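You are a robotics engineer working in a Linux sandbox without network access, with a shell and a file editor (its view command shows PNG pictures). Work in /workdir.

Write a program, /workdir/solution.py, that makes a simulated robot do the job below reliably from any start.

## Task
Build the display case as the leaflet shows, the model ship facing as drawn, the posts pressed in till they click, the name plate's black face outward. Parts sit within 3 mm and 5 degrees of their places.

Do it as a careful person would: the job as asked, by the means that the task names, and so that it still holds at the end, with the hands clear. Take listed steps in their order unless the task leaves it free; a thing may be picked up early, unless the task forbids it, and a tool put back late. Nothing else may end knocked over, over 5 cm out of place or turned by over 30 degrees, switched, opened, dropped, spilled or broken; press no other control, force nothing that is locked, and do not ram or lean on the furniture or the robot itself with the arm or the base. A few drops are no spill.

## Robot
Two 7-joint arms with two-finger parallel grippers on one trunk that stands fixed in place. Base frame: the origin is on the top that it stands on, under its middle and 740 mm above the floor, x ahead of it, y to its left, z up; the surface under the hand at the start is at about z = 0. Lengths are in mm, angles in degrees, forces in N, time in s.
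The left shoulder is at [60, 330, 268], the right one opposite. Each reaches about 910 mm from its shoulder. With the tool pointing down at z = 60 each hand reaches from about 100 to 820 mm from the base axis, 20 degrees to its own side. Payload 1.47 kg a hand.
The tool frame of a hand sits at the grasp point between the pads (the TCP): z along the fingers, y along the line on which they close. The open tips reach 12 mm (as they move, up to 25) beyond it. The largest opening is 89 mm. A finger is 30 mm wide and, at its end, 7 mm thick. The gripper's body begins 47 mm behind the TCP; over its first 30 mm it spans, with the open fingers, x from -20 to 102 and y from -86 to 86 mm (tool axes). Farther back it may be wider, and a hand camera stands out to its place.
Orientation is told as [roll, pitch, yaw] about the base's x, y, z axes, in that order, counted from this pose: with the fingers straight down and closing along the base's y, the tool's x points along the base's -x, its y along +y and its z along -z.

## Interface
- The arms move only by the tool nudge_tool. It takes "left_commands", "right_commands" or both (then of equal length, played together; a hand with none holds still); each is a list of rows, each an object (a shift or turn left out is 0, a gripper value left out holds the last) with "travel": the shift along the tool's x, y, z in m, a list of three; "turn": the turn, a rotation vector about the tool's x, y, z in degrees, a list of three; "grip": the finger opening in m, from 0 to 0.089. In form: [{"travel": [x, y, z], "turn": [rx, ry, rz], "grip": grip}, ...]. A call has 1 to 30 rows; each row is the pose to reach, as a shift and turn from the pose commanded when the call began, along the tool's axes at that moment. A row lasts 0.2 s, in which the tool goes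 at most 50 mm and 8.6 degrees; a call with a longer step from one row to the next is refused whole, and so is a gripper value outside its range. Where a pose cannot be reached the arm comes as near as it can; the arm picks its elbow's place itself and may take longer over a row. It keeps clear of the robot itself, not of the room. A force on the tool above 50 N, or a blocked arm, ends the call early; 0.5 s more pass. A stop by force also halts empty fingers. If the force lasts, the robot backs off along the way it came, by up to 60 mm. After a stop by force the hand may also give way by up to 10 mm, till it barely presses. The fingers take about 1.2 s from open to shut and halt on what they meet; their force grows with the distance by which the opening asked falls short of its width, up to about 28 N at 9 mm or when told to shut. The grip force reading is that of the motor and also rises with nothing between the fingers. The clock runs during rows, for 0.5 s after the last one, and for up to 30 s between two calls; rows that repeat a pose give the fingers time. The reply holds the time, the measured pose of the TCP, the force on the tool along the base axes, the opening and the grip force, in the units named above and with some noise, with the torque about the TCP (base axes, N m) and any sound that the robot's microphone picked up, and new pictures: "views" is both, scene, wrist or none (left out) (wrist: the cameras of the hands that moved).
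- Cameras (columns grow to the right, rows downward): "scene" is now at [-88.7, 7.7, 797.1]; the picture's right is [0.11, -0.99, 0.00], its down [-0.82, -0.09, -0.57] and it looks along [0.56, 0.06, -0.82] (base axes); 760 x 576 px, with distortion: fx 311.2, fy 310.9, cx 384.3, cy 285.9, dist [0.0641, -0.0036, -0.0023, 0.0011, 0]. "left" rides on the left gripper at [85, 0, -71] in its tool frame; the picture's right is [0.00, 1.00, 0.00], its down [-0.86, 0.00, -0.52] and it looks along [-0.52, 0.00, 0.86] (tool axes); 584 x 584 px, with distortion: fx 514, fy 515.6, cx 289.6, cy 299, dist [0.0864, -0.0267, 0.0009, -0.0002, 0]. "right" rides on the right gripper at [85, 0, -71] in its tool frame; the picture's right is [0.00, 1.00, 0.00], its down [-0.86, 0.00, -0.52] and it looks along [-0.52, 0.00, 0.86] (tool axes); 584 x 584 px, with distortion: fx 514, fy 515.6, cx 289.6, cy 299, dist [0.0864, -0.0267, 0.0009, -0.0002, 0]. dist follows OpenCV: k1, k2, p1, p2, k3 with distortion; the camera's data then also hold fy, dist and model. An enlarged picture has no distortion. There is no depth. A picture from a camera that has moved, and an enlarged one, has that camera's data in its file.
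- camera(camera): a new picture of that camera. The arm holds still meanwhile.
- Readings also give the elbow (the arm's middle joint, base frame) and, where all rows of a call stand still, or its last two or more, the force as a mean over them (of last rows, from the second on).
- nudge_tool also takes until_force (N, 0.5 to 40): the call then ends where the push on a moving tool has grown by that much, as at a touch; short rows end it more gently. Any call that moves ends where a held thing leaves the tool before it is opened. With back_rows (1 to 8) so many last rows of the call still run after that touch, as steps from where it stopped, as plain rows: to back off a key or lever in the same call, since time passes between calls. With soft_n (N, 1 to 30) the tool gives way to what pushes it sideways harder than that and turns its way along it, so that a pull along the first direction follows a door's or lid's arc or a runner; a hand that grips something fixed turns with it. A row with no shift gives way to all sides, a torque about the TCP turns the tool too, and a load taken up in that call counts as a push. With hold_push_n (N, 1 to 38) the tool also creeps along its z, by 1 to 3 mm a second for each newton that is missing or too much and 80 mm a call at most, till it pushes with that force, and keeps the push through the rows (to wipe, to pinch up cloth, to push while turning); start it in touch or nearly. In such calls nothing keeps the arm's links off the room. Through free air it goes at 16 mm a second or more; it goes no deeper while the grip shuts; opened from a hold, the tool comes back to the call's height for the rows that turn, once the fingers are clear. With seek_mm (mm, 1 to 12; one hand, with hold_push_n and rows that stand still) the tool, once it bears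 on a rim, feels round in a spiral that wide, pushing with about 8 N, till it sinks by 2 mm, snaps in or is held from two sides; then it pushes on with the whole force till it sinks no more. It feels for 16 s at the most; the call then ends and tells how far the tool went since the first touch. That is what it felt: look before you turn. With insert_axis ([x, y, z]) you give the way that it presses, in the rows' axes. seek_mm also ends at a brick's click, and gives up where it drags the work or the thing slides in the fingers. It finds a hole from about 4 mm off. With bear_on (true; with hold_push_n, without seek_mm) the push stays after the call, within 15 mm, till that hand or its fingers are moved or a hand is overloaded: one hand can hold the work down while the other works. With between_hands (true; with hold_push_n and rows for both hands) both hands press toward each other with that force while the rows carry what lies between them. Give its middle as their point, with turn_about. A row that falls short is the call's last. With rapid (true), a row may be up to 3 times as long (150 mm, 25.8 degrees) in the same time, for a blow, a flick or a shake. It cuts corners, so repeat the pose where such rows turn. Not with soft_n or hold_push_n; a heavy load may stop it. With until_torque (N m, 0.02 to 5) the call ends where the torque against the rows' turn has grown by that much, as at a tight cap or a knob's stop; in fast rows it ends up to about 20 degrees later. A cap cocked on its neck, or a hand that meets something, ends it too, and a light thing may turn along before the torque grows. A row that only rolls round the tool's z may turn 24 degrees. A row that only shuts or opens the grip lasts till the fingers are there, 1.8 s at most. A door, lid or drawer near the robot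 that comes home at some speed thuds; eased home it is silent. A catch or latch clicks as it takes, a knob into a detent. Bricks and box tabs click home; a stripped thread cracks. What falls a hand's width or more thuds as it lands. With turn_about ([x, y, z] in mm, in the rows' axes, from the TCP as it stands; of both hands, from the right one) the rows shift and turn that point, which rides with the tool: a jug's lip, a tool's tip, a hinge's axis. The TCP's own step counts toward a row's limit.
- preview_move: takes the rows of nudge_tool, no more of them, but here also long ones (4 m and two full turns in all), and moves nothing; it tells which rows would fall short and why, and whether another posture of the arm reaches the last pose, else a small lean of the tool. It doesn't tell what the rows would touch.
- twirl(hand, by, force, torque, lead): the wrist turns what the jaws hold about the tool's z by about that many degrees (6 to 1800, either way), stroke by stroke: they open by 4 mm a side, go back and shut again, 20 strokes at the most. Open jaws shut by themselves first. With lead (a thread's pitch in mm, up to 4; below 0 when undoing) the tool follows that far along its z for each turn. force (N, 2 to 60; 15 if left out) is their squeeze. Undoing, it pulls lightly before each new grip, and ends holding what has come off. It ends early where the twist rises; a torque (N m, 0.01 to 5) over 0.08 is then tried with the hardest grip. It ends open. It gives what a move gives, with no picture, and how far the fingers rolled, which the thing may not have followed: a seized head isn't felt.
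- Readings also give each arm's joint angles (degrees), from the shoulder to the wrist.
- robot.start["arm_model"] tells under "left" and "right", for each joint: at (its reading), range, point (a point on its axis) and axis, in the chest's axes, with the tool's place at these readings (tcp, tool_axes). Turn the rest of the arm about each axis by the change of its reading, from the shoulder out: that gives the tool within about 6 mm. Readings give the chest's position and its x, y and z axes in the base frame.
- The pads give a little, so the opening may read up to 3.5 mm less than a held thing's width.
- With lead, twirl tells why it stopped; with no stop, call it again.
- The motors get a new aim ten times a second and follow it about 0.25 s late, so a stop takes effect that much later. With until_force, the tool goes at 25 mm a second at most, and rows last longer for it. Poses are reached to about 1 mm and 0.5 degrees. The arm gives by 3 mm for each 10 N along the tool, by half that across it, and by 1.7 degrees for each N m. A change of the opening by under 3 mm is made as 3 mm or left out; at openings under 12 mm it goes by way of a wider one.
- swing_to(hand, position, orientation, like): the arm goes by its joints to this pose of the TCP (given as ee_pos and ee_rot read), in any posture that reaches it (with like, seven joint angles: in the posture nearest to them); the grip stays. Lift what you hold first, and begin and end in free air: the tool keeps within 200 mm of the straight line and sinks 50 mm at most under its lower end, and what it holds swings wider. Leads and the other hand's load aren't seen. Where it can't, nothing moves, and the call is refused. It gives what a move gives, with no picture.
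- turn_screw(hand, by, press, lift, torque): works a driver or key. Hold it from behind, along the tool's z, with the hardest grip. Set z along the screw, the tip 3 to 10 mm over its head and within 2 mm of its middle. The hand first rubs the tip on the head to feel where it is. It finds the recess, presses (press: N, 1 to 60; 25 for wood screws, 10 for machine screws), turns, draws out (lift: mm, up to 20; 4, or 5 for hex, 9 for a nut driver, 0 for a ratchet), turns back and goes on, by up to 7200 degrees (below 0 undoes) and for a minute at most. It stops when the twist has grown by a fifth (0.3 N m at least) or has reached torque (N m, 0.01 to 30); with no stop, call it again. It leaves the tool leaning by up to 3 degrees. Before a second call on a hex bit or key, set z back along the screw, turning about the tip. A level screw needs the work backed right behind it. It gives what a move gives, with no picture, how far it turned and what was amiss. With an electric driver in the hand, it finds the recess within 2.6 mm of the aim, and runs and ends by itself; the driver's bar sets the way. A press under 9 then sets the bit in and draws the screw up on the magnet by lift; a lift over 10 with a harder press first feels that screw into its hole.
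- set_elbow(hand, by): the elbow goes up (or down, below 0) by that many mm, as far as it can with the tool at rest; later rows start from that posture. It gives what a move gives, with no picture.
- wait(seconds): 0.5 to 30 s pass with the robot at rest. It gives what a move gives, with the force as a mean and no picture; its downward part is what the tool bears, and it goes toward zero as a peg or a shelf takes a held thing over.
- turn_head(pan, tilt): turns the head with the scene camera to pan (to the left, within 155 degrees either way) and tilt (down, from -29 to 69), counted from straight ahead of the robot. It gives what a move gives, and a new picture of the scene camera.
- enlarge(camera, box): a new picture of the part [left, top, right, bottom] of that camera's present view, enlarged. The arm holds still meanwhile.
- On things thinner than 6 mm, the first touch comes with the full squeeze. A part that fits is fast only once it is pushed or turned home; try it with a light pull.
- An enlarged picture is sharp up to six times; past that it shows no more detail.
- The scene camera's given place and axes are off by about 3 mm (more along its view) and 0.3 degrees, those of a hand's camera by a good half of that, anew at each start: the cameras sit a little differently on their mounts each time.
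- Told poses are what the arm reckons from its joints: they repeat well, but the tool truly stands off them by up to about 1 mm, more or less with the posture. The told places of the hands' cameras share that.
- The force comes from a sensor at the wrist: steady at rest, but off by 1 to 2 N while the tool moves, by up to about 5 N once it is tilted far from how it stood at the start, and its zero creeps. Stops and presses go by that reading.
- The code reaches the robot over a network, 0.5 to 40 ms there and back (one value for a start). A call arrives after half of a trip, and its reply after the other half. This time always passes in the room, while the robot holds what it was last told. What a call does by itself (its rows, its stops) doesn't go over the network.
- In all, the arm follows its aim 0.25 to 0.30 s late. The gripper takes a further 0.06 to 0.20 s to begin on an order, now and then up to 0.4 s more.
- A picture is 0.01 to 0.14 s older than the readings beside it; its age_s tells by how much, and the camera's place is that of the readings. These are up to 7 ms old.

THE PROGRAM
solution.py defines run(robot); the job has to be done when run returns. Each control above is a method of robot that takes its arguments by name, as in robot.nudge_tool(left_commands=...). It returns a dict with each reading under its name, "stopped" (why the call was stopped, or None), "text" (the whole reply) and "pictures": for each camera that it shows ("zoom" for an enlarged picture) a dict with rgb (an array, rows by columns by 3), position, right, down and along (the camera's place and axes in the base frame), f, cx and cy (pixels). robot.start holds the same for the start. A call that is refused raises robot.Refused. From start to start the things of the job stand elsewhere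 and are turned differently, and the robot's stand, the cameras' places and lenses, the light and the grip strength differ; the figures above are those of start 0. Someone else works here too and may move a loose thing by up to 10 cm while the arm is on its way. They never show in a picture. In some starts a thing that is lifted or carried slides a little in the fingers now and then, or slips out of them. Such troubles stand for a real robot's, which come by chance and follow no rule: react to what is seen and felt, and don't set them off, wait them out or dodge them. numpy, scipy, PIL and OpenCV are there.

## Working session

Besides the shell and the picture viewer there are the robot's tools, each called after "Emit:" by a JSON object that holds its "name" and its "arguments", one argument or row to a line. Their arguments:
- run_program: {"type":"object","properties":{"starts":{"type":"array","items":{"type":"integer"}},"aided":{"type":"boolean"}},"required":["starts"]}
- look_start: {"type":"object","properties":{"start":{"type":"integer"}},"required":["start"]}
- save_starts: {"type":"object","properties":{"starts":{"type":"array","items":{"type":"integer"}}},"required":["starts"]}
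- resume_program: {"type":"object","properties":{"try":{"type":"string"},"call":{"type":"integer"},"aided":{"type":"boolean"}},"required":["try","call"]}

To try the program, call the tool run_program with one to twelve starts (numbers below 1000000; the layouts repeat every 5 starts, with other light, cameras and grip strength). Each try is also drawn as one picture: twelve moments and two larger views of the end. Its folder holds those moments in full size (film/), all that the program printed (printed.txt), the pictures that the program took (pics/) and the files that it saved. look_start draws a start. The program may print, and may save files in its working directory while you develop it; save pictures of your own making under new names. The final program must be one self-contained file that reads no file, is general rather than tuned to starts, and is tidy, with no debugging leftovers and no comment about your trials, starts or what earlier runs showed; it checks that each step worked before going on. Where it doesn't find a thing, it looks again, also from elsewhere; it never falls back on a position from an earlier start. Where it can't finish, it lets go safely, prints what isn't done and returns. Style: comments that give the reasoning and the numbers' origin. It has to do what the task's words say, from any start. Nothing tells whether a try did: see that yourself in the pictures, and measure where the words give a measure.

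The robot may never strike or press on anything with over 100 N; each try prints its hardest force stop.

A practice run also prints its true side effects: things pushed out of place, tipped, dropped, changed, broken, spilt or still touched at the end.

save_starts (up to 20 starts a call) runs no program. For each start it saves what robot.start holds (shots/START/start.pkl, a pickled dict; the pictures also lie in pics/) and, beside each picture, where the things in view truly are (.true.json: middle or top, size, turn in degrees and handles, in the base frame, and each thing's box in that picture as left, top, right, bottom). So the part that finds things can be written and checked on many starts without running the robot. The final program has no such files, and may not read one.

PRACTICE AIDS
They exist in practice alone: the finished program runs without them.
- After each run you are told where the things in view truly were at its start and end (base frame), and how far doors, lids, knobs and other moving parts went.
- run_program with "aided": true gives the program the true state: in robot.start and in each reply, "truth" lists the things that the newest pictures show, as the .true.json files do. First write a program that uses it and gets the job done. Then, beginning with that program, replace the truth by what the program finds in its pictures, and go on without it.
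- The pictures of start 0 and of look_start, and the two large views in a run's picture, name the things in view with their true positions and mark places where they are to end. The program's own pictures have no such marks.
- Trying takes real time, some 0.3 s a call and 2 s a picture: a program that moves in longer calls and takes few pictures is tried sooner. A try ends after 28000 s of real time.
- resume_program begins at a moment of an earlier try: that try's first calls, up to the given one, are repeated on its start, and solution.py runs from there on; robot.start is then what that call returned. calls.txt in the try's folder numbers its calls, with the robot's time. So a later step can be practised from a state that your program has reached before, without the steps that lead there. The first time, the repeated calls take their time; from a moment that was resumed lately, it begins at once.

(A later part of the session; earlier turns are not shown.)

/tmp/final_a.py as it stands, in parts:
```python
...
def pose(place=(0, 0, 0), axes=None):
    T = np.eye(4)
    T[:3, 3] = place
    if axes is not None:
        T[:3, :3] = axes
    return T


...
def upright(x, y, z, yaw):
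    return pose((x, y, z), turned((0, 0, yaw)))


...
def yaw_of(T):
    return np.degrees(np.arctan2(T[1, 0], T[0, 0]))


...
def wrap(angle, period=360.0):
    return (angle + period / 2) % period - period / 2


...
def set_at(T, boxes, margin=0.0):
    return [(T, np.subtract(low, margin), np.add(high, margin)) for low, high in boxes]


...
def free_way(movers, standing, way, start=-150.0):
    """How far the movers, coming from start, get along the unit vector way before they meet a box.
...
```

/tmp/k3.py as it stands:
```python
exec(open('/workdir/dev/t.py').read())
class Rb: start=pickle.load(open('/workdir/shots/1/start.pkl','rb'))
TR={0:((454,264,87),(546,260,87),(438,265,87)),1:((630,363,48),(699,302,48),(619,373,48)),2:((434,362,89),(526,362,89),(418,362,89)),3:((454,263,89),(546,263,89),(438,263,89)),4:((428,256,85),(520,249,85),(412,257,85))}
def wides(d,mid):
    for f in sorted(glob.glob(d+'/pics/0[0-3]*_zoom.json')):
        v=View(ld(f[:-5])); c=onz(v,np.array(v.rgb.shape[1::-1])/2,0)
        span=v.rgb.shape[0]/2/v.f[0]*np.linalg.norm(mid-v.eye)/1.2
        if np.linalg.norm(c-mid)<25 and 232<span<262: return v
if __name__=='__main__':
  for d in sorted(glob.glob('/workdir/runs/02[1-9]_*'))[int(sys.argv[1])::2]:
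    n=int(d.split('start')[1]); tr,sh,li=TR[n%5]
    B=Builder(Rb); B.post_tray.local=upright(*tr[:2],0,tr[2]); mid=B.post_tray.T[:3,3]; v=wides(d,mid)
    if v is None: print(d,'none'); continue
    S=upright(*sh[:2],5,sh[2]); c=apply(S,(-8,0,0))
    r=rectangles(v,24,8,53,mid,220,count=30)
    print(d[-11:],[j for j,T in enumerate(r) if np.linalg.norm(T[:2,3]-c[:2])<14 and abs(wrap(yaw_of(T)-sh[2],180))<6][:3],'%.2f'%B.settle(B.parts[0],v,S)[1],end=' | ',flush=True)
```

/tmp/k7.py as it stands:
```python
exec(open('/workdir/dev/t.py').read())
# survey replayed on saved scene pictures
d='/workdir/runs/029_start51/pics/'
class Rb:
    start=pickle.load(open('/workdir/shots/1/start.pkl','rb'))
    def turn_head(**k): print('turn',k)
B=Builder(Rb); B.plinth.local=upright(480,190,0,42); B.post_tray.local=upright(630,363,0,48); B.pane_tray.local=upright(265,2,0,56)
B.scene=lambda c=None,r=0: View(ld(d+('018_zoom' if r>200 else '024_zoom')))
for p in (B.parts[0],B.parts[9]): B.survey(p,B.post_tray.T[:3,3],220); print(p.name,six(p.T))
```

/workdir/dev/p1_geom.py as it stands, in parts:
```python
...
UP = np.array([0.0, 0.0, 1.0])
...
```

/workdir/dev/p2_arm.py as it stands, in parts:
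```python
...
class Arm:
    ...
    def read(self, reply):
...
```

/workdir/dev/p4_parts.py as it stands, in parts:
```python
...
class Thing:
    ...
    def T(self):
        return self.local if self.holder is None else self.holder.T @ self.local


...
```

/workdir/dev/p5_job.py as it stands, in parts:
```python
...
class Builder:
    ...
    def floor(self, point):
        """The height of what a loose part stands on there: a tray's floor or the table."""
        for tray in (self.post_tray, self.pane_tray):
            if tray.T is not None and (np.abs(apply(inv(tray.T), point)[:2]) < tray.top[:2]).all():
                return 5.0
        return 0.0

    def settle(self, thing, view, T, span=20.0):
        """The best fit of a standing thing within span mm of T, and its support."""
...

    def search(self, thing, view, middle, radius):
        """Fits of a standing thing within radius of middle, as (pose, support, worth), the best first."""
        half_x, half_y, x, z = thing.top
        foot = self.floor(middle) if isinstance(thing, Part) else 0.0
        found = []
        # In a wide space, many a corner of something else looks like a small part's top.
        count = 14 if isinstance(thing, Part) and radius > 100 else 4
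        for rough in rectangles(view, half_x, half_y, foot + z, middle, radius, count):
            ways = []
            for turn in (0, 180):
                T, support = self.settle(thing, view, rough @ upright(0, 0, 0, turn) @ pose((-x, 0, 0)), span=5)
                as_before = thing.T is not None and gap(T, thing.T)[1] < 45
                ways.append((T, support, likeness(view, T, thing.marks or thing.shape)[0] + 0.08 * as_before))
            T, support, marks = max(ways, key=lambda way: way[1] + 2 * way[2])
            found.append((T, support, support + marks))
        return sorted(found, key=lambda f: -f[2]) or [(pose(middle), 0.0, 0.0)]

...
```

```bash
cd /workdir; python3 - <<'E'
def sub(f,a,b):
    s=open(f).read(); assert s.count(a)==1,(f,a,s.count(a)); open(f,'w').write(s.replace(a,b))
f='dev/p5_job.py'
sub(f,"""    def search(self, thing, view, middle, radius):
""","""    def crowded(self, part, T):
        \"\"\"Whether the part at T would stand in something else, by more than the scene camera's error of 6 mm.\"\"\"
        others = [box for thing in self.stands + self.parts if thing is not part and thing.T is not None
                  for box in set_at(thing.T, thing.solids)]
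        return free_way(set_at(T, [part.body], (-6, -6, -2)), others, -UP) < 0

    def search(self, thing, view, middle, radius):
""")
sub(f,"""        foot = self.floor(middle) if isinstance(thing, Part) else 0.0
        found = []
""","""        small = isinstance(thing, Part)
        foot = self.floor(middle) if small else 0.0
        found = []
""")
sub(f,"count = 14 if isinstance(thing, Part) and radius > 100 else 4","count = 14 if small and radius > 100 else 4")
sub(f,"found.append((T, support, support + marks))","found.append((T, support, support + marks - 0.3 * (small and self.crowded(thing, T))))")
E
OMP_NUM_THREADS=1 python3 /tmp/k7.py
cat > /tmp/k8.py <<'E'
__name__='x'; exec(open('/tmp/k3.py').read())
for d in sorted(glob.glob('/workdir/runs/02[6-9]_*'))[int(sys.argv[1])::2]:
    n=int(d.split('start')[1]); tr,sh,li=TR[n%5]
    B=Builder(Rb); B.post_tray.local=upright(*tr[:2],0,tr[2]); mid=B.post_tray.T[:3,3]; v=wides(d,mid)
    if v is None: continue
    B.post_tray.local=B.settle(B.post_tray,v,B.post_tray.T)[0]
    o=d[-11:]+' L%d'%(n%5)
    for part,t in ((B.parts[0],sh),(B.parts[9],li)):
        F=B.search(part,v,mid,220); ok=lambda T: np.linalg.norm(T[:2,3]-t[:2])<20 and abs(wrap(yaw_of(T)-t[2],360 if part.name=='ship' else 180))<10
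        a=[f for f in F if ok(f[0])]+[(0,0,0)]; b=[f for f in F if not ok(f[0])]+[(pose(),0,0)]
        o+=' | %s %.2f vs %.2f (%.0f) %s'%(part.name,a[0][2],b[0][2],np.linalg.norm(b[0][0][:2,3]-t[:2]),'CROWDED' if B.crowded(part,a[0][0]) else ''); part.local=F[0][0]
    print(o,flush=True)
E
(OMP_NUM_THREADS=1 python3 /tmp/k8.py 0 > /tmp/o0 &  OMP_NUM_THREADS=1 python3 /tmp/k8.py 1 > /tmp/o1; wait); cat /tmp/o0 /tmp/o1 | sort -k2,2
```

```text
ship [708.16 300.46   5.02   0.     0.    48.12]
turn {'pan': 29.950136537927346, 'tilt': 55.0}
turn {'pan': 59.95013653792735, 'tilt': 55.0}
turn {'pan': -0.04986346207265413, 'tilt': 55.0}
lid [ 629.11  373.34    5.03   -0.     -0.   -132.62]Traceback (most recent call last):
  File "/tmp/k8.py", line 9, in <module>
    F=B.search(part,v,mid,220); ok=lambda T: np.linalg.norm(T[:2,3]-t[:2])<20 and abs(wrap(yaw_of(T)-t[2],360 if part.name=='ship' else 180))<10
  File "<string>", line 84, in search
  File "<string>", line 65, in crowded
  File "<string>", line 164, in T
ValueError: matmul: Input operand 0 does not have enough dimensions (has 0, gufunc core with signature (n?,k),(k,m?)->(n?,m?) requires 1)
Traceback (most recent call last):
  File "/tmp/k8.py", line 9, in <module>
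    F=B.search(part,v,mid,220); ok=lambda T: np.linalg.norm(T[:2,3]-t[:2])<20 and abs(wrap(yaw_of(T)-t[2],360 if part.name=='ship' else 180))<10
  File "<string>", line 84, in search
  File "<string>", line 65, in crowded
  File "<string>", line 164, in T
ValueError: matmul: Input operand 0 does not have enough dimensions (has 0, gufunc core with signature (n?,k),(k,m?)->(n?,m?) requires 1)
```

```bash
cd /workdir; sed -i 's/^    if v is None: continue$/    if v is None: continue\n    B.plinth.local=upright(*[(438,8,0,95),(480,190,0,42),(447,121,0,74),(408,36,0,96),(395,-6,0,93)][n%5]); B.pane_tray.local=upright(400,-400,0,0)/' /tmp/k8.py
(OMP_NUM_THREADS=1 python3 /tmp/k8.py 0 > /tmp/o0 &  OMP_NUM_THREADS=1 python3 /tmp/k8.py 1 > /tmp/o1; wait); cat /tmp/o0 /tmp/o1 | sort -k2,2
```

```text
/028_start0 L0 | ship 1.46 vs 0.88 (4)  | lid 1.25 vs 0.64 (7) 
026_start25 L0 | ship 1.48 vs 1.02 (8)  | lid 1.40 vs 0.62 (113) 
027_start40 L0 | ship 1.47 vs 0.83 (14)  | lid 1.36 vs 0.84 (4) 
027_start45 L0 | ship 1.34 vs 0.72 (15)  | lid 1.47 vs 0.62 (2) 
029_start50 L0 | ship 1.42 vs 0.83 (233)  | lid 1.30 vs 0.49 (40) 
029_start55 L0 | ship 1.49 vs 0.70 (18)  | lid 1.37 vs 1.00 (39) 
/028_start1 L1 | ship 1.25 vs 0.94 (6)  | lid 1.22 vs 0.57 (110) 
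026_start26 L1 | ship 1.33 vs 0.67 (189)  | lid 1.23 vs 0.56 (104) 
027_start36 L1 | ship 1.32 vs 0.94 (12)  | lid 1.04 vs 0.69 (100) 
027_start41 L1 | ship 1.26 vs 0.79 (11)  | lid 1.18 vs 0.81 (17) 
027_start46 L1 | ship 1.32 vs 0.81 (184)  | lid 1.10 vs 0.68 (114) 
029_start51 L1 | ship 1.23 vs 0.70 (37)  | lid 1.02 vs 0.66 (25) 
029_start56 L1 | ship 1.34 vs 0.86 (13)  | lid 1.14 vs 0.58 (108) 
/028_start2 L2 | ship 1.44 vs 0.86 (208)  | lid 1.23 vs 0.52 (111) 
027_start37 L2 | ship 1.46 vs 0.69 (8)  | lid 1.25 vs 0.56 (111) 
027_start42 L2 | ship 1.45 vs 0.75 (7)  | lid 1.37 vs 0.59 (11) 
027_start47 L2 | ship 1.44 vs 0.72 (19)  | lid 1.34 vs 0.46 (40) 
029_start52 L2 | ship 1.35 vs 0.81 (9)  | lid 1.02 vs 0.49 (117) 
029_start57 L2 | ship 1.36 vs 0.79 (236)  | lid 1.07 vs 0.71 (34) 
/028_start3 L3 | ship 1.45 vs 0.71 (16)  | lid 1.01 vs 0.62 (5) 
026_start13 L3 | ship 1.38 vs 0.85 (11)  | lid 1.20 vs 0.56 (110) 
027_start38 L3 | ship 1.40 vs 0.70 (7)  | lid 1.32 vs 0.50 (37) 
027_start43 L3 | ship 1.40 vs 0.71 (13)  | lid 1.36 vs 0.72 (34) 
029_start48 L3 | ship 1.45 vs 0.77 (16)  | lid 1.27 vs 0.73 (44) 
029_start53 L3 | ship 1.48 vs 0.86 (4)  | lid 1.23 vs 0.59 (30) 
029_start58 L3 | ship 1.48 vs 0.75 (19)  | lid 1.24 vs 0.67 (41) 
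026_start34 L4 | ship 1.44 vs 0.84 (5)  | lid 1.44 vs 0.47 (31) 
027_start39 L4 | ship 1.47 vs 0.87 (2)  | lid 1.47 vs 0.52 (13) 
027_start44 L4 | ship 1.29 vs 0.78 (8)  | lid 1.18 vs 0.97 (40) 
029_start49 L4 | ship 1.45 vs 1.02 (1)  | lid 1.46 vs 0.55 (107) 
029_start54 L4 | ship 1.39 vs 0.85 (2)  | lid 1.26 vs 0.63 (35) 
029_start59 L4 | ship 1.30 vs 0.79 (6)  | lid 1.34 vs 0.53 (34) 
```

```bash
cd /workdir; dev/mk; tail -3 solution.py
```

```text
    def run(robot):
        S['r']=Spy(robot); t=time.process_time(); r0(S['r']); rem('cpu %.0f'%(time.process_time()-t))
_dev()
```

Emit:
{"name": "run_program", "arguments": {
  "starts": [60,61,62,63,64,65,66,67,68,69,70,71],
  "aided": false
}}

```text
start 60: the program ran to its end; ended at 562 s after 374 calls; force stops 0; side effects: none; picture: runs/030_start60/film.png
truly, at the start (base frame, mm): plinth middle [438.0, 8.0, 11.0], turned 95.0 degrees; star backdrop middle [359.0, -219.0, 53.0], turned 93.0 degrees; wide pane middle [402.0, -217.0, 53.0], turned 93.0 degrees; narrow pane middle [445.0, -214.0, 53.0], turned 93.0 degrees; narrow pane middle [488.0, -212.0, 53.0], turned 93.0 degrees; name plate middle [531.0, -210.0, 20.0], turned 93.0 degrees; model ship middle [546.0, 260.0, 35.0], turned 87.0 degrees; case lid middle [438.0, 265.0, 20.0], turned 87.0 degrees; corner post middle [338.0, 199.0, 60.0], turned 87.0 degrees; corner post middle [340.0, 247.0, 60.0], turned 87.0 degrees; corner post middle [343.0, 295.0, 60.0], turned 87.0 degrees; corner post middle [346.0, 343.0, 60.0], turned 87.0 degrees; post tray middle [454.0, 264.0, 10.0], turned 87.0 degrees; display case leaflet middle [188.0, 60.0, 133.0], turned 90.0 degrees; pane tray middle [444.0, -214.0, 11.0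], turned 93.0 degrees
truly, at the end (base frame, mm): plinth middle [439.0, 7.0, 11.0], turned 95.0 degrees; star backdrop middle [391.0, 3.0, 67.0], turned 95.0 degrees; wide pane middle [474.0, 10.0, 67.0], turned 95.0 degrees; narrow pane middle [427.0, 69.0, 67.0], turned 5.0 degrees; narrow pane middle [437.0, -55.0, 67.0], turned 5.0 degrees; name plate middle [495.0, 12.0, 26.0], turned 95.0 degrees; model ship middle [433.0, 8.0, 46.0], turned 95.0 degrees; case lid middle [433.0, 6.0, 122.0], turned 95.0 degrees; corner post middle [396.0, -59.0, 62.0], turned 5.0 degrees; corner post middle [385.0, 65.0, 62.0], turned 95.0 degrees; corner post middle [480.0, -51.0, 62.0], turned 5.0 degrees; corner post middle [469.0, 72.0, 62.0], turned 95.0 degrees; post tray middle [454.0, 264.0, 10.0], turned 87.0 degrees; pane tray middle [444.0, -214.0, 11.0], turned 93.0 degrees

start 61: the program ran to its end; ended at 628 s after 422 calls; force stops 0; side effects: none; picture: runs/030_start61/film.png
truly, at the start (base frame, mm): plinth middle [480.0, 190.0, 11.0], turned 42.0 degrees; star backdrop middle [194.0, 50.0, 53.0], turned 56.0 degrees; wide pane middle [230.0, 26.0, 53.0], turned 56.0 degrees; narrow pane middle [265.0, 2.0, 53.0], turned 56.0 degrees; narrow pane middle [301.0, -22.0, 53.0], turned 56.0 degrees; name plate middle [337.0, -46.0, 20.0], turned 56.0 degrees; model ship middle [699.0, 302.0, 35.0], turned 48.0 degrees; case lid middle [619.0, 373.0, 20.0], turned 48.0 degrees; corner post middle [499.0, 384.0, 60.0], turned 48.0 degrees; corner post middle [531.0, 420.0, 60.0], turned 48.0 degrees; corner post middle [564.0, 456.0, 60.0], turned 48.0 degrees; corner post middle [596.0, 491.0, 60.0], turned 48.0 degrees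; display case leaflet middle [322.0, 489.0, 133.0], turned 55.0 degrees; post tray middle [630.0, 363.0, 10.0], turned 48.0 degrees; pane tray middle [265.0, 2.0, 11.0], turned 56.0 degrees
truly, at the end (base frame, mm): plinth middle [481.0, 190.0, 11.0], turned 42.0 degrees; star backdrop middle [448.0, 226.0, 67.0], turned -138.0 degrees; wide pane middle [504.0, 164.0, 67.0], turned -138.0 degrees; narrow pane middle [522.0, 237.0, 67.0], turned 132.0 degrees; narrow pane middle [430.0, 154.0, 67.0], turned 132.0 degrees; name plate middle [518.0, 148.0, 26.0], turned 42.0 degrees; model ship middle [477.0, 195.0, 46.0], turned 42.0 degrees; case lid middle [476.0, 195.0, 122.0], turned 42.0 degrees; corner post middle [402.0, 185.0, 62.0], turned 42.0 degrees; corner post middle [494.0, 268.0, 62.0], turned 42.0 degrees; corner post middle [458.0, 122.0, 62.0], turned 42.0 degrees; corner post middle [550.0, 205.0, 62.0], turned 42.0 degrees; display case leaflet middle [322.0, 489.0, 133.0], turned 55.0 degrees; post tray middle [630.0, 363.0, 10.0], turned 48.0 degrees
lid: the lid is not where it was

start 62: the program ran to its end; ended at 560 s after 374 calls; force stops 1, the hardest at 50 N; side effects: none; picture: runs/030_start62/film.png
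truly, at the start (base frame, mm): plinth middle [447.0, 121.0, 11.0], turned 74.0 degrees; star backdrop middle [350.0, -102.0, 53.0], turned 91.0 degrees; wide pane middle [393.0, -102.0, 53.0], turned 91.0 degrees; narrow pane middle [436.0, -101.0, 53.0], turned 91.0 degrees; narrow pane middle [479.0, -101.0, 53.0], turned 91.0 degrees; name plate middle [522.0, -100.0, 20.0], turned 91.0 degrees; model ship middle [526.0, 362.0, 35.0], turned 89.0 degrees; case lid middle [418.0, 362.0, 20.0], turned 89.0 degrees; corner post middle [322.0, 291.0, 60.0], turned 89.0 degrees; corner post middle [322.0, 339.0, 60.0], turned 89.0 degrees; corner post middle [323.0, 387.0, 60.0], turned 89.0 degrees; corner post middle [323.0, 435.0, 60.0], turned 89.0 degrees; pane tray middle [435.0, -101.0, 11.0], turned 91.0 degrees; post tray middle [434.0, 362.0, 10.0], turned 89.0 degrees; display case leaflet middle [165.0, -9.0, 133.0], turned 90.0 degrees
truly, at the end (base frame, mm): plinth middle [447.0, 121.0, 11.0], turned 74.0 degrees; star backdrop middle [400.0, 134.0, 67.0], turned 74.0 degrees; wide pane middle [481.0, 111.0, 67.0], turned 74.0 degrees; narrow pane middle [457.0, 182.0, 67.0], turned 164.0 degrees; narrow pane middle [423.0, 63.0, 67.0], turned 164.0 degrees; name plate middle [500.0, 105.0, 26.0], turned 74.0 degrees; model ship middle [441.0, 123.0, 46.0], turned 74.0 degrees; case lid middle [441.0, 122.0, 122.0], turned 74.0 degrees; corner post middle [383.0, 75.0, 62.0], turned 74.0 degrees; corner post middle [417.0, 194.0, 62.0], turned 74.0 degrees; corner post middle [463.0, 52.0, 62.0], turned 74.0 degrees; corner post middle [498.0, 171.0, 62.0], turned 74.0 degrees; post tray middle [434.0, 362.0, 10.0], turned 89.0 degrees

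start 63: the program ran to its end; ended at 605 s after 408 calls; force stops 0; side effects: none; picture: runs/030_start63/film.png
truly, at the start (base frame, mm): plinth middle [408.0, 36.0, 11.0], turned 96.0 degrees; star backdrop middle [361.0, -203.0, 53.0], turned 88.0 degrees; wide pane middle [404.0, -205.0, 53.0], turned 88.0 degrees; narrow pane middle [447.0, -207.0, 53.0], turned 88.0 degrees; narrow pane middle [490.0, -209.0, 53.0], turned 88.0 degrees; name plate middle [533.0, -210.0, 20.0], turned 88.0 degrees; model ship middle [546.0, 263.0, 35.0], turned 89.0 degrees; case lid middle [438.0, 263.0, 20.0], turned 89.0 degrees; corner post middle [341.0, 192.0, 60.0], turned 89.0 degrees; corner post middle [341.0, 240.0, 60.0], turned 89.0 degrees; corner post middle [342.0, 288.0, 60.0], turned 89.0 degrees; corner post middle [342.0, 336.0, 60.0], turned 89.0 degrees; post tray middle [454.0, 263.0, 10.0], turned 89.0 degrees; pane tray middle [446.0, -207.0, 11.0], turned 88.0 degrees; display case leaflet middle [178.0, 38.0, 133.0], turned 95.0 degrees
truly, at the end (base frame, mm): plinth middle [409.0, 35.0, 11.0], turned 97.0 degrees; star backdrop middle [360.0, 29.0, 67.0], turned 97.0 degrees; wide pane middle [444.0, 39.0, 67.0], turned 97.0 degrees; narrow pane middle [395.0, 95.0, 67.0], turned 7.0 degrees; narrow pane middle [409.0, -28.0, 67.0], turned 7.0 degrees; name plate middle [465.0, 42.0, 26.0], turned 97.0 degrees; model ship middle [402.0, 35.0, 46.0], turned 97.0 degrees; case lid middle [402.0, 34.0, 122.0], turned 97.0 degrees; corner post middle [368.0, -33.0, 62.0], turned 7.0 degrees; corner post middle [352.0, 90.0, 62.0], turned 7.0 degrees; corner post middle [451.0, -23.0, 62.0], turned 7.0 degrees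; corner post middle [436.0, 101.0, 62.0], turned 97.0 degrees; post tray middle [454.0, 263.0, 10.0], turned 89.0 degrees; pane tray middle [445.0, -207.0, 11.0], turned 88.0 degrees

start 64: the program ran to its end; ended at 613 s after 421 calls; force stops 0; side effects: none; picture: runs/030_start64/film.png
truly, at the start (base frame, mm): plinth middle [395.0, -6.0, 11.0], turned 93.0 degrees; star backdrop middle [359.0, -216.0, 53.0], turned 86.0 degrees; wide pane middle [401.0, -219.0, 53.0], turned 86.0 degrees; narrow pane middle [444.0, -222.0, 53.0], turned 86.0 degrees; narrow pane middle [487.0, -225.0, 53.0], turned 86.0 degrees; name plate middle [530.0, -228.0, 20.0], turned 86.0 degrees; model ship middle [520.0, 249.0, 35.0], turned 85.0 degrees; case lid middle [412.0, 257.0, 20.0], turned 85.0 degrees; corner post middle [311.0, 193.0, 60.0], turned 85.0 degrees; corner post middle [315.0, 241.0, 60.0], turned 85.0 degrees; corner post middle [319.0, 289.0, 60.0], turned 85.0 degrees; corner post middle [322.0, 337.0, 60.0], turned 85.0 degrees; post tray middle [428.0, 256.0, 10.0], turned 85.0 degrees; display case leaflet middle [164.0, -40.0, 133.0], turned 90.0 degrees; pane tray middle [443.0, -222.0, 11.0], turned 86.0 degrees
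truly, at the end (base frame, mm): plinth middle [395.0, -9.0, 11.0], turned 94.0 degrees; star backdrop middle [346.0, -12.0, 67.0], turned 94.0 degrees; wide pane middle [430.0, -7.0, 67.0], turned 94.0 degrees; narrow pane middle [385.0, 52.0, 67.0], turned 4.0 degrees; narrow pane middle [393.0, -71.0, 67.0], turned 4.0 degrees; name plate middle [451.0, -6.0, 26.0], turned 94.0 degrees; model ship middle [388.0, -8.0, 46.0], turned 94.0 degrees; case lid middle [389.0, -10.0, 122.0], turned 94.0 degrees; corner post middle [350.0, -74.0, 62.0], turned 4.0 degrees; corner post middle [342.0, 50.0, 62.0], turned 4.0 degrees; corner post middle [434.0, -69.0, 62.0], turned 4.0 degrees; corner post middle [426.0, 55.0, 62.0], turned 94.0 degrees; post tray middle [428.0, 256.0, 10.0], turned 85.0 degrees; pane tray middle [443.0, -222.0, 11.0], turned 86.0 degrees
ship: the ship stops 6 mm over its seat
post: the post stops 10 mm over its seat
post: the post stops 11 mm over its seat

start 65: the program ran to its end; ended at 587 s after 385 calls; force stops 0; side effects: none; picture: runs/030_start65/film.png
truly, at the start (base frame, mm): plinth middle [438.0, 8.0, 11.0], turned 95.0 degrees; star backdrop middle [359.0, -219.0, 53.0], turned 93.0 degrees; wide pane middle [402.0, -217.0, 53.0], turned 93.0 degrees; narrow pane middle [445.0, -214.0, 53.0], turned 93.0 degrees; narrow pane middle [488.0, -212.0, 53.0], turned 93.0 degrees; name plate middle [531.0, -210.0, 20.0], turned 93.0 degrees; model ship middle [546.0, 260.0, 35.0], turned 87.0 degrees; case lid middle [438.0, 265.0, 20.0], turned 87.0 degrees; corner post middle [338.0, 199.0, 60.0], turned 87.0 degrees; corner post middle [340.0, 247.0, 60.0], turned 87.0 degrees; corner post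 middle [343.0, 295.0, 60.0], turned 87.0 degrees; corner post middle [346.0, 343.0, 60.0], turned 87.0 degrees; post tray middle [454.0, 264.0, 10.0], turned 87.0 degrees; pane tray middle [444.0, -214.0, 11.0], turned 93.0 degrees; display case leaflet middle [188.0, 60.0, 133.0], turned 90.0 degrees
truly, at the end (base frame, mm): plinth middle [439.0, 8.0, 11.0], turned 95.0 degrees; star backdrop middle [390.0, 4.0, 67.0], turned 95.0 degrees; wide pane middle [474.0, 11.0, 67.0], turned 95.0 degrees; narrow pane middle [427.0, 69.0, 67.0], turned 5.0 degrees; narrow pane middle [437.0, -54.0, 67.0], turned 5.0 degrees; name plate middle [495.0, 13.0, 26.0], turned 95.0 degrees; model ship middle [432.0, 9.0, 46.0], turned 95.0 degrees; case lid middle [433.0, 7.0, 122.0], turned 95.0 degrees; corner post middle [395.0, -58.0, 62.0], turned 5.0 degrees; corner post middle [385.0, 65.0, 62.0], turned 95.0 degrees; corner post middle [479.0, -51.0, 62.0], turned 5.0 degrees; corner post middle [469.0, 73.0, 62.0], turned 95.0 degrees; post tray middle [454.0, 264.0, 10.0], turned 87.0 degrees; pane tray middle [444.0, -214.0, 11.0], turned 93.0 degrees

start 66: the program ran to its end; ended at 557 s after 356 calls; force stops 0; side effects: none; picture: runs/030_start66/film.png
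truly, at the start (base frame, mm): plinth middle [480.0, 190.0, 11.0], turned 42.0 degrees; star backdrop middle [194.0, 50.0, 53.0], turned 56.0 degrees; wide pane middle [230.0, 26.0, 53.0], turned 56.0 degrees; narrow pane middle [265.0, 2.0, 53.0], turned 56.0 degrees; narrow pane middle [301.0, -22.0, 53.0], turned 56.0 degrees; name plate middle [337.0, -46.0, 20.0], turned 56.0 degrees; model ship middle [699.0, 302.0, 35.0], turned 48.0 degrees; case lid middle [619.0, 373.0, 20.0], turned 48.0 degrees; corner post middle [499.0, 384.0, 60.0], turned 48.0 degrees; corner post middle [531.0, 420.0, 60.0], turned 48.0 degrees; corner post middle [564.0, 456.0, 60.0], turned 48.0 degrees; corner post middle [596.0, 491.0, 60.0], turned 48.0 degrees; display case leaflet middle [322.0, 489.0, 133.0], turned 55.0 degrees; pane tray middle [265.0, 2.0, 11.0], turned 56.0 degrees; post tray middle [630.0, 363.0, 10.0], turned 48.0 degrees
truly, at the end (base frame, mm): plinth middle [481.0, 190.0, 11.0], turned 42.0 degrees; star backdrop middle [448.0, 227.0, 67.0], turned -138.0 degrees; wide pane middle [505.0, 164.0, 67.0], turned -138.0 degrees; narrow pane middle [523.0, 236.0, 67.0], turned 132.0 degrees; narrow pane middle [430.0, 154.0, 67.0], turned 132.0 degrees; name plate middle [518.0, 149.0, 26.0], turned 42.0 degrees; model ship middle [477.0, 196.0, 46.0], turned 42.0 degrees; case lid middle [476.0, 195.0, 122.0], turned 42.0 degrees; corner post middle [402.0, 185.0, 62.0], turned 42.0 degrees; corner post middle [494.0, 268.0, 62.0], turned 42.0 degrees; corner post middle [458.0, 123.0, 62.0], turned 42.0 degrees; corner post middle [550.0, 205.0, 62.0], turned 42.0 degrees; display case leaflet middle [322.0, 489.0, 133.0], turned 55.0 degrees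; post tray middle [630.0, 363.0, 10.0], turned 48.0 degrees

start 67: the program ran to its end; ended at 572 s after 386 calls; force stops 0; side effects: none; picture: runs/030_start67/film.png
truly, at the start (base frame, mm): plinth middle [447.0, 121.0, 11.0], turned 74.0 degrees; star backdrop middle [350.0, -102.0, 53.0], turned 91.0 degrees; wide pane middle [393.0, -102.0, 53.0], turned 91.0 degrees; narrow pane middle [436.0, -101.0, 53.0], turned 91.0 degrees; narrow pane middle [479.0, -101.0, 53.0], turned 91.0 degrees; name plate middle [522.0, -100.0, 20.0], turned 91.0 degrees; model ship middle [526.0, 362.0, 35.0], turned 89.0 degrees; case lid middle [418.0, 362.0, 20.0], turned 89.0 degrees; corner post middle [322.0, 291.0, 60.0], turned 89.0 degrees; corner post middle [322.0, 339.0, 60.0], turned 89.0 degrees; corner post middle [323.0, 387.0, 60.0], turned 89.0 degrees; pane tray middle [435.0, -101.0, 11.0], turned 91.0 degrees; display case leaflet middle [165.0, -9.0, 133.0], turned 90.0 degrees
truly, at the end (base frame, mm): plinth middle [448.0, 121.0, 11.0], turned 74.0 degrees; star backdrop middle [401.0, 134.0, 67.0], turned 74.0 degrees; wide pane middle [481.0, 112.0, 67.0], turned 74.0 degrees; narrow pane middle [458.0, 182.0, 67.0], turned 164.0 degrees; narrow pane middle [423.0, 63.0, 67.0], turned 164.0 degrees; name plate middle [501.0, 105.0, 26.0], turned 74.0 degrees; model ship middle [441.0, 124.0, 46.0], turned 74.0 degrees; case lid middle [440.0, 123.0, 122.0], turned 74.0 degrees; corner post middle [383.0, 75.0, 62.0], turned 74.0 degrees; corner post middle [418.0, 194.0, 62.0], turned 74.0 degrees; corner post middle [464.0, 52.0, 62.0], turned 74.0 degrees; corner post middle [498.0, 171.0, 62.0], turned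 74.0 degrees; post tray middle [434.0, 362.0, 10.0], turned 89.0 degrees

start 68: the program ran to its end; ended at 588 s after 389 calls; force stops 0; side effects: none; picture: runs/030_start68/film.png
truly, at the start (base frame, mm): plinth middle [408.0, 36.0, 11.0], turned 96.0 degrees; star backdrop middle [361.0, -203.0, 53.0], turned 88.0 degrees; wide pane middle [404.0, -205.0, 53.0], turned 88.0 degrees; narrow pane middle [447.0, -207.0, 53.0], turned 88.0 degrees; narrow pane middle [490.0, -209.0, 53.0], turned 88.0 degrees; name plate middle [533.0, -210.0, 20.0], turned 88.0 degrees; model ship middle [546.0, 263.0, 35.0], turned 89.0 degrees; case lid middle [438.0, 263.0, 20.0], turned 89.0 degrees; corner post middle [341.0, 192.0, 60.0], turned 89.0 degrees; corner post middle [341.0, 240.0, 60.0], turned 89.0 degrees; corner post middle [342.0, 288.0, 60.0], turned 89.0 degrees; corner post middle [342.0, 336.0, 60.0], turned 89.0 degrees; pane tray middle [446.0, -207.0, 11.0], turned 88.0 degrees; post tray middle [454.0, 263.0, 10.0], turned 89.0 degrees; display case leaflet middle [178.0, 38.0, 133.0], turned 95.0 degrees
truly, at the end (base frame, mm): plinth middle [408.0, 35.0, 11.0], turned 97.0 degrees; star backdrop middle [360.0, 29.0, 67.0], turned 97.0 degrees; wide pane middle [443.0, 40.0, 67.0], turned 97.0 degrees; narrow pane middle [394.0, 96.0, 67.0], turned 7.0 degrees; narrow pane middle [409.0, -28.0, 67.0], turned 7.0 degrees; name plate middle [464.0, 42.0, 26.0], turned 97.0 degrees; model ship middle [402.0, 36.0, 46.0], turned 97.0 degrees; case lid middle [402.0, 34.0, 122.0], turned 97.0 degrees; corner post middle [367.0, -32.0, 62.0], turned 7.0 degrees; corner post middle [352.0, 91.0, 62.0], turned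 7.0 degrees; corner post middle [450.0, -22.0, 62.0], turned 7.0 degrees; corner post middle [436.0, 101.0, 62.0], turned 97.0 degrees; post tray middle [453.0, 263.0, 10.0], turned 89.0 degrees; pane tray middle [445.0, -207.0, 11.0], turned 88.0 degrees

start 69: the program ran to its end; ended at 579 s after 378 calls; force stops 0; side effects: none; picture: runs/030_start69/film.png
truly, at the start (base frame, mm): plinth middle [395.0, -6.0, 11.0], turned 93.0 degrees; star backdrop middle [359.0, -216.0, 53.0], turned 86.0 degrees; wide pane middle [401.0, -219.0, 53.0], turned 86.0 degrees; narrow pane middle [444.0, -222.0, 53.0], turned 86.0 degrees; narrow pane middle [487.0, -225.0, 53.0], turned 86.0 degrees; name plate middle [530.0, -228.0, 20.0], turned 86.0 degrees; model ship middle [520.0, 249.0, 35.0], turned 85.0 degrees; case lid middle [412.0, 257.0, 20.0], turned 85.0 degrees; corner post middle [311.0, 193.0, 60.0], turned 85.0 degrees; corner post middle [315.0, 241.0, 60.0], turned 85.0 degrees; corner post middle [319.0, 289.0, 60.0], turned 85.0 degrees; corner post middle [322.0, 337.0, 60.0], turned 85.0 degrees; post tray middle [428.0, 256.0, 10.0], turned 85.0 degrees; pane tray middle [443.0, -222.0, 11.0], turned 86.0 degrees; display case leaflet middle [164.0, -40.0, 133.0], turned 90.0 degrees
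truly, at the end (base frame, mm): plinth middle [395.0, -6.0, 11.0], turned 93.0 degrees; star backdrop middle [347.0, -9.0, 67.0], turned 93.0 degrees; wide pane middle [430.0, -5.0, 67.0], turned 93.0 degrees; narrow pane middle [385.0, 55.0, 67.0], turned 3.0 degrees; narrow pane middle [392.0, -69.0, 67.0], turned 3.0 degrees; name plate middle [451.0, -3.0, 26.0], turned 94.0 degrees; model ship middle [388.0, -5.0, 46.0], turned 93.0 degrees; case lid middle [389.0, -6.0, 122.0], turned 93.0 degrees; corner post middle [350.0, -71.0, 62.0], turned 3.0 degrees; corner post middle [343.0, 53.0, 62.0], turned 3.0 degrees; corner post middle [434.0, -66.0, 62.0], turned 3.0 degrees; corner post middle [427.0, 57.0, 62.0], turned 93.0 degrees; post tray middle [428.0, 256.0, 10.0], turned 85.0 degrees; pane tray middle [443.0, -222.0, 11.0], turned 86.0 degrees

start 70: the program ran to its end; ended at 568 s after 388 calls; force stops 0; side effects: none; picture: runs/030_start70/film.png
truly, at the start (base frame, mm): plinth middle [438.0, 8.0, 11.0], turned 95.0 degrees; star backdrop middle [359.0, -219.0, 53.0], turned 93.0 degrees; wide pane middle [402.0, -217.0, 53.0], turned 93.0 degrees; narrow pane middle [445.0, -214.0, 53.0], turned 93.0 degrees; narrow pane middle [488.0, -212.0, 53.0], turned 93.0 degrees; name plate middle [531.0, -210.0, 20.0], turned 93.0 degrees; model ship middle [546.0, 260.0, 35.0], turned 87.0 degrees; case lid middle [438.0, 265.0, 20.0], turned 87.0 degrees; corner post middle [338.0, 199.0, 60.0], turned 87.0 degrees; corner post middle [340.0, 247.0, 60.0], turned 87.0 degrees; corner post middle [343.0, 295.0, 60.0], turned 87.0 degrees; corner post middle [346.0, 343.0, 60.0], turned 87.0 degrees; post tray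 middle [454.0, 264.0, 10.0], turned 87.0 degrees; pane tray middle [444.0, -214.0, 11.0], turned 93.0 degrees; display case leaflet middle [188.0, 60.0, 133.0], turned 90.0 degrees
truly, at the end (base frame, mm): plinth middle [439.0, 8.0, 11.0], turned 95.0 degrees; star backdrop middle [390.0, 3.0, 67.0], turned 95.0 degrees; wide pane middle [474.0, 11.0, 67.0], turned 95.0 degrees; narrow pane middle [427.0, 69.0, 67.0], turned 5.0 degrees; narrow pane middle [437.0, -55.0, 67.0], turned 5.0 degrees; name plate middle [495.0, 13.0, 26.0], turned 95.0 degrees; model ship middle [432.0, 8.0, 46.0], turned 95.0 degrees; case lid middle [433.0, 7.0, 122.0], turned 95.0 degrees; corner post middle [395.0, -58.0, 62.0], turned 5.0 degrees; corner post middle [385.0, 65.0, 62.0], turned 95.0 degrees; corner post middle [479.0, -51.0, 62.0], turned 5.0 degrees; corner post middle [468.0, 72.0, 62.0], turned 95.0 degrees; post tray middle [454.0, 264.0, 10.0], turned 87.0 degrees; pane tray middle [444.0, -214.0, 11.0], turned 93.0 degrees

start 71: the program ran to its end; ended at 567 s after 356 calls; force stops 0; side effects: none; picture: runs/030_start71/film.png
truly, at the start (base frame, mm): plinth middle [480.0, 190.0, 11.0], turned 42.0 degrees; star backdrop middle [194.0, 50.0, 53.0], turned 56.0 degrees; wide pane middle [230.0, 26.0, 53.0], turned 56.0 degrees; narrow pane middle [265.0, 2.0, 53.0], turned 56.0 degrees; narrow pane middle [301.0, -22.0, 53.0], turned 56.0 degrees; name plate middle [337.0, -46.0, 20.0], turned 56.0 degrees; model ship middle [699.0, 302.0, 35.0], turned 48.0 degrees; case lid middle [619.0, 373.0, 20.0], turned 48.0 degrees; corner post middle [499.0, 384.0, 60.0], turned 48.0 degrees; corner post middle [531.0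, 420.0, 60.0], turned 48.0 degrees; corner post middle [564.0, 456.0, 60.0], turned 48.0 degrees; corner post middle [596.0, 491.0, 60.0], turned 48.0 degrees; display case leaflet middle [322.0, 489.0, 133.0], turned 55.0 degrees; pane tray middle [265.0, 2.0, 11.0], turned 56.0 degrees; post tray middle [630.0, 363.0, 10.0], turned 48.0 degrees
truly, at the end (base frame, mm): plinth middle [480.0, 190.0, 11.0], turned 42.0 degrees; star backdrop middle [448.0, 227.0, 67.0], turned -138.0 degrees; wide pane middle [504.0, 164.0, 67.0], turned -138.0 degrees; narrow pane middle [522.0, 237.0, 67.0], turned 132.0 degrees; narrow pane middle [430.0, 154.0, 67.0], turned 132.0 degrees; name plate middle [518.0, 149.0, 26.0], turned 42.0 degrees; model ship middle [476.0, 196.0, 46.0], turned 42.0 degrees; case lid middle [476.0, 195.0, 122.0], turned 42.0 degrees; corner post middle [401.0, 185.0, 62.0], turned 42.0 degrees; corner post middle [494.0, 268.0, 62.0], turned 42.0 degrees; corner post middle [458.0, 123.0, 62.0], turned 42.0 degrees; corner post middle [550.0, 206.0, 62.0], turned 42.0 degrees; display case leaflet middle [322.0, 489.0, 133.0], turned 55.0 degrees; post tray middle [630.0, 363.0, 10.0], turned 48.0 degrees
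```

```bash
cd /workdir; dev/sm 030 | cut -c1-220; grep -n -i -E "force on|above 50|overload|stopped in|by force" runs/030_start62/log.txt | grep -v "row's line" | cut -c1-420
```

```text
030_start60 374 calls; low: fit still_there=0.52
  @71 slide ship [-2.6, 0.1, 6.6] [-0.2, -3.8, 0.1] 0.19 best 0.70
  @362 slide name plate [2.3, 0.3, 7.6] [-0.1, 2.0, 0.0] 0.31 best 0.92
030_start61 422 calls; low: settle ship=0.53 fit still_there=0.09 settle lid=0.00
  @170 insert post short -3.6
  @192 slide post [-0.2, 0.0, 13.0] [-0.1, 1.2, 0.0] 0.33 best 0.78
  @275 insert narrow pane short 15.2
  @356 pick lid: the lid is not where it was
030_start62 374 calls; low: 
  @107 insert post short -4.0
  @137 insert post short -5.5
  @174 insert post short -2.8
030_start63 408 calls; low: fit still_there=0.15
  @304 insert narrow pane short 3.1
  @339 insert wide pane short 19.0
030_start64 421 calls; low: settle plinth=0.42 fit still_there=0.17
  @81 insert ship: the ship stops 6 mm over its seat
  @91 slide ship [0.0, 0.0, 1.8] [0.0, 1.3, -0.0] 0.54 best 0.68
  @127 insert post: the post stops 10 mm over its seat
  @203 insert post: the post stops 11 mm over its seat
030_start65 385 calls; low: fit still_there=0.09
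  @105 insert post short -6.1
  @136 insert post short -4.9
  @195 insert post short -5.4
030_start66 356 calls; low: fit still_there=0.50

030_start67 386 calls; low: 

030_start68 389 calls; low: fit still_there=0.54
  @125 insert post short -2.1
  @185 insert post short -2.4
030_start69 378 calls; low: fit still_there=0.20
  @70 slide ship [-2.1, 0.1, 4.3] [0.1, -3.2, 0.0] 0.35 best 0.66
  @159 slide post [0.4, 0.2, 2.0] [0.1, -0.1, 0.0] 0.41 best 0.72
  @229 insert star backdrop short 5.8
030_start70 388 calls; low: fit still_there=0.21
  @107 insert post short -8.7
  @137 insert post short -4.6
  @159 slide post [2.0, -0.1, 19.0] [-0.0, 1.8, -0.0] 0.14 best 0.82
  @167 insert post short -3.8
  @189 slide post [-0.5, -0.2, 14.7] [0.1, -0.1, 0.0] 0.25 best 0.83
  @198 insert post short -3.7
  @319 insert wide pane short 4.3
030_start71 356 calls; low: 

156:107 t=173.6 nudge l {'hold_push_n': 22} n=4 [0.0, 0.0, 0.0] g=None | p=[383.1, 74.5, 97.9] r=[-0.1, -0.1, 164.0] F=[-0.8, 0.8, 0.8] M=[-0.01, -0.04, -0.02] w=14.0 gf=28.5 q=[30, 1, 7, 139, 0, 39, 22] stopped in row 4 (left hand): the force on the tool passed its limit at 50 N (the readings are from after the stop); the commanded pose is now the measured one ['heard: snap']
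```

```bash
cd /workdir; sed -n 146,160p runs/030_start62/log.txt | cut -c1-250; echo; for d in 030_start70 030_start65; do grep -n -m1 -A9 "^# insert post" runs/$d/log.txt | cut -c1-230; done; echo; cat runs/030_*/log.txt | grep hold_push | sed -E "s/.*hold_push_n': ([0-9]+).*p=\[[^,]*, [^,]*, ([^]]*)\].*F=\[[^,]*, [^,]*, ([^]]*)\].*gf=([0-9.]*).*\] (.*)/\1 z=\2 F=\3 gf=\4 \5/" | cut -c1-60 | awk '{k=$1" "($0~/snap/?"snap":"-"); n[k]++} END{for(k in n) print k,n[k]}' | sort
```

```text
100 t=164.6 nudge l  n=6 [-0.1, 0.1, 98.0] g=None | p=[382.2, 74.1, 142.6] r=[-0.1, -0.3, 164.0] F=[-0.4, 0.7, 0.0] M=[-0.11, -0.05, 0.01] w=14.0 gf=27.5 q=[31, -4, 7, 136, 0, 47, 21]  
101 t=165.9 wait l {'seconds': 0.8} | p=[382.3, 74.0, 143.0] r=[-0.1, -0.3, 164.0] F=[-0.5, 1.0, 0.1] M=[-0.14, -0.07, 0.01] w=14.0 gf=28.3 q=[31, -4, 7, 136, 0, 47, 21]  
102 camera {'camera': 'left'} 
#  follow post [0.1, 0.0, -0.0] [-0.0, 0.0, 0.0] 0.72 best 0.72
#  fit still_there [-0.0, -0.0, -0.0, 0.0, 0.0, -0.0] 1.00
103 t=167.6 nudge l {'until_force': 4} n=5 [-0.1, -0.0, 24.9] g=None | p=[382.1, 74.7, 117.7] r=[-0.1, -0.3, 164.0] F=[-0.4, 0.5, 0.2] M=[-0.06, -0.06, 0.01] w=14.0 gf=27.9 q=[30, -1, 7, 138, 0, 43, 22]  
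# insert post
104 t=169.6 nudge l {'until_force': 5} n=7 [0.0, 0.1, 19.9] g=None | p=[382.6, 74.3, 103.3] r=[-0.1, -0.3, 164.0] F=[-0.7, 0.4, 0.8] M=[-0.03, -0.08, -0.01] w=14.0 gf=28.0 q=[30, 0, 7, 138, 0, 40, 22] stopped in row 7 (left hand): the force on the to
105 t=170.9 nudge l {'hold_push_n': 14} n=4 [0.0, 0.0, 0.0] g=None | p=[384.1, 73.5, 102.6] r=[-0.2, 0.0, 164.1] F=[-1.2, 2.4, 12.5] M=[0.08, 0.0, -0.01] w=14.0 gf=27.7 q=[30, 0, 7, 138, 0, 40, 22]  
106 t=172.3 nudge l {'hold_push_n': 18} n=4 [0.0, 0.0, 0.0] g=None | p=[384.6, 73.1, 102.1] r=[-0.2, 0.2, 164.0] F=[-2.7, 3.4, 16.5] M=[0.11, -0.07, -0.02] w=14.0 gf=28.2 q=[30, 0, 7, 138, 0, 40, 22]  
107 t=173.6 nudge l {'hold_push_n': 22} n=4 [0.0, 0.0, 0.0] g=None | p=[383.1, 74.5, 97.9] r=[-0.1, -0.1, 164.0] F=[-0.8, 0.8, 0.8] M=[-0.01, -0.04, -0.02] w=14.0 gf=28.5 q=[30, 1, 7, 139, 0, 39, 22] stopped in row 4 (left hand): the force on the too
#  short -4.0
108 t=174.9 nudge l  n=1 [0.0, 0.0, 0.0] g=0.034 | p=[383.1, 74.5, 97.9] r=[-0.1, -0.1, 164.0] F=[-0.6, 0.3, 0.3] M=[-0.04, -0.08, 0.0] w=34.0 gf=0.1 q=[30, 1, 7, 139, 0, 39, 22]  
109 t=176.7 nudge l  n=6 [0.0, 0.0, -45.0] g=None | p=[383.5, 73.9, 142.9] r=[-0.1, -0.1, 164.0] F=[-0.7, 0.5, 0.4] M=[-0.06, -0.11, 0.0] w=34.0 gf=0.1 q=[30, -4, 7, 136, 0, 47, 21]  
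# pick post

153:# insert post
154-104 t=165.1 nudge l {'until_force': 5} n=7 [0.2, 0.1, 20.0] g=None | p=[395.1, -57.3, 103.8] r=[0.1, -0.1, 95.4] F=[-0.3, -0.4, 0.7] M=[0.04, 0.01, -0.01] w=14.0 gf=23.1 q=[39, 17, 10, 116, -4, 46, -32] stopped in row 7 (left 
155-105 t=166.4 nudge l {'hold_push_n': 14} n=4 [0.0, 0.0, 0.0] g=None | p=[395.8, -59.9, 103.2] r=[0.1, -0.3, 95.2] F=[-2.3, 1.5, 13.1] M=[0.15, 0.14, -0.07] w=14.0 gf=22.8 q=[39, 17, 10, 116, -4, 46, -32]  
156-106 t=167.7 nudge l {'hold_push_n': 18} n=4 [0.0, 0.0, 0.0] g=None | p=[395.9, -60.2, 102.0] r=[0.1, 0.0, 95.3] F=[-3.0, 1.5, 16.3] M=[0.06, 0.18, -0.03] w=14.0 gf=22.9 q=[39, 18, 10, 116, -4, 46, -32]  
157-107 t=169.0 nudge l {'hold_push_n': 22} n=4 [0.0, 0.0, 0.0] g=None | p=[395.8, -59.4, 93.2] r=[-0.1, -0.2, 95.3] F=[-3.3, 1.4, 13.2] M=[0.11, 0.09, 0.0] w=14.0 gf=23.0 q=[39, 18, 10, 116, -4, 44, -32]  ['heard: snap']
158-#  short -8.7
159-108 t=170.8 nudge l  n=1 [0.0, 0.0, 0.0] g=0.034 | p=[395.5, -59.1, 92.7] r=[0.0, -0.3, 95.3] F=[-0.2, -0.4, 0.1] M=[0.05, -0.01, -0.01] w=34.4 gf=0.1 q=[39, 18, 10, 116, -4, 45, -32]  
160-109 t=172.5 nudge l  n=6 [0.0, -0.0, -45.0] g=None | p=[395.4, -57.4, 131.0] r=[0.0, -0.3, 95.3] F=[-0.3, -0.8, -0.1] M=[0.12, -0.02, -0.02] w=34.4 gf=0.1 q=[39, 14, 10, 115, -3, 50, -32]  
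161-110 t=173.2 nudge l  n=1 [2.3, -0.3, -7.2] g=None | p=[395.5, -59.7, 137.4] r=[0.0, -0.3, 95.2] F=[-0.3, -0.5, 0.0] M=[0.06, -0.04, -0.01] w=34.4 gf=0.0 q=[39, 14, 10, 114, -3, 51, -32]  
162-# pick post
152:# insert post
153-103 t=169.6 nudge l {'until_force': 5} n=7 [0.1, 0.2, 20.0] g=None | p=[394.7, -57.9, 103.1] r=[-0.2, -0.4, 94.7] F=[-0.1, -0.5, 0.1] M=[0.04, -0.04, 0.0] w=14.1 gf=22.8 q=[42, 17, 7, 116, -3, 46, -33] stopped in row 7 (left h
154-104 t=171.0 nudge l {'hold_push_n': 14} n=4 [0.0, 0.0, 0.0] g=None | p=[395.4, -60.2, 102.1] r=[-0.1, -0.1, 94.6] F=[-2.8, 0.3, 13.1] M=[0.09, 0.16, 0.01] w=14.1 gf=22.7 q=[42, 17, 7, 116, -3, 46, -33]  
155-105 t=172.3 nudge l {'hold_push_n': 18} n=4 [0.0, 0.0, 0.0] g=None | p=[394.8, -59.6, 95.0] r=[-0.3, -0.2, 94.6] F=[-3.6, 1.5, 11.4] M=[0.1, 0.05, 0.01] w=14.1 gf=22.9 q=[42, 18, 7, 117, -3, 44, -33]  ['heard: snap']
156-#  short -6.1
157-106 t=173.9 nudge l  n=1 [0.0, 0.0, 0.0] g=0.034 | p=[394.7, -59.5, 94.9] r=[-0.3, -0.2, 94.6] F=[-0.2, -0.2, -0.3] M=[0.02, -0.03, 0.0] w=34.4 gf=0.0 q=[42, 18, 7, 117, -3, 44, -33]  
158-107 t=175.9 nudge l  n=7 [0.0, 0.0, -45.0] g=None | p=[394.3, -57.9, 133.3] r=[-0.3, -0.1, 94.6] F=[-0.4, -0.5, -0.3] M=[0.06, -0.05, 0.0] w=34.4 gf=0.1 q=[41, 14, 7, 115, -2, 50, -34]  
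159-108 t=176.7 nudge l  n=1 [1.9, -0.2, -6.7] g=None | p=[394.5, -59.6, 139.7] r=[-0.3, -0.2, 94.6] F=[-0.4, -0.5, -0.4] M=[0.06, -0.06, 0.0] w=34.4 gf=0.1 q=[41, 14, 8, 114, -2, 51, -33]  
160-# pick post
161-109 t=178.0 nudge l  n=1 [0.0, 0.0, 0.0] g=0.034 | p=[394.6, -59.5, 139.5] r=[-0.3, -0.2, 94.6] F=[-0.4, -0.4, -0.4] M=[0.05, -0.06, 0.0] w=34.4 gf=0.1 q=[41, 14, 8, 114, -2, 51, -33]  

14 - 43
14 snap 5
16 snap 1
18 - 9
18 snap 34
22 - 2
22 snap 3
```

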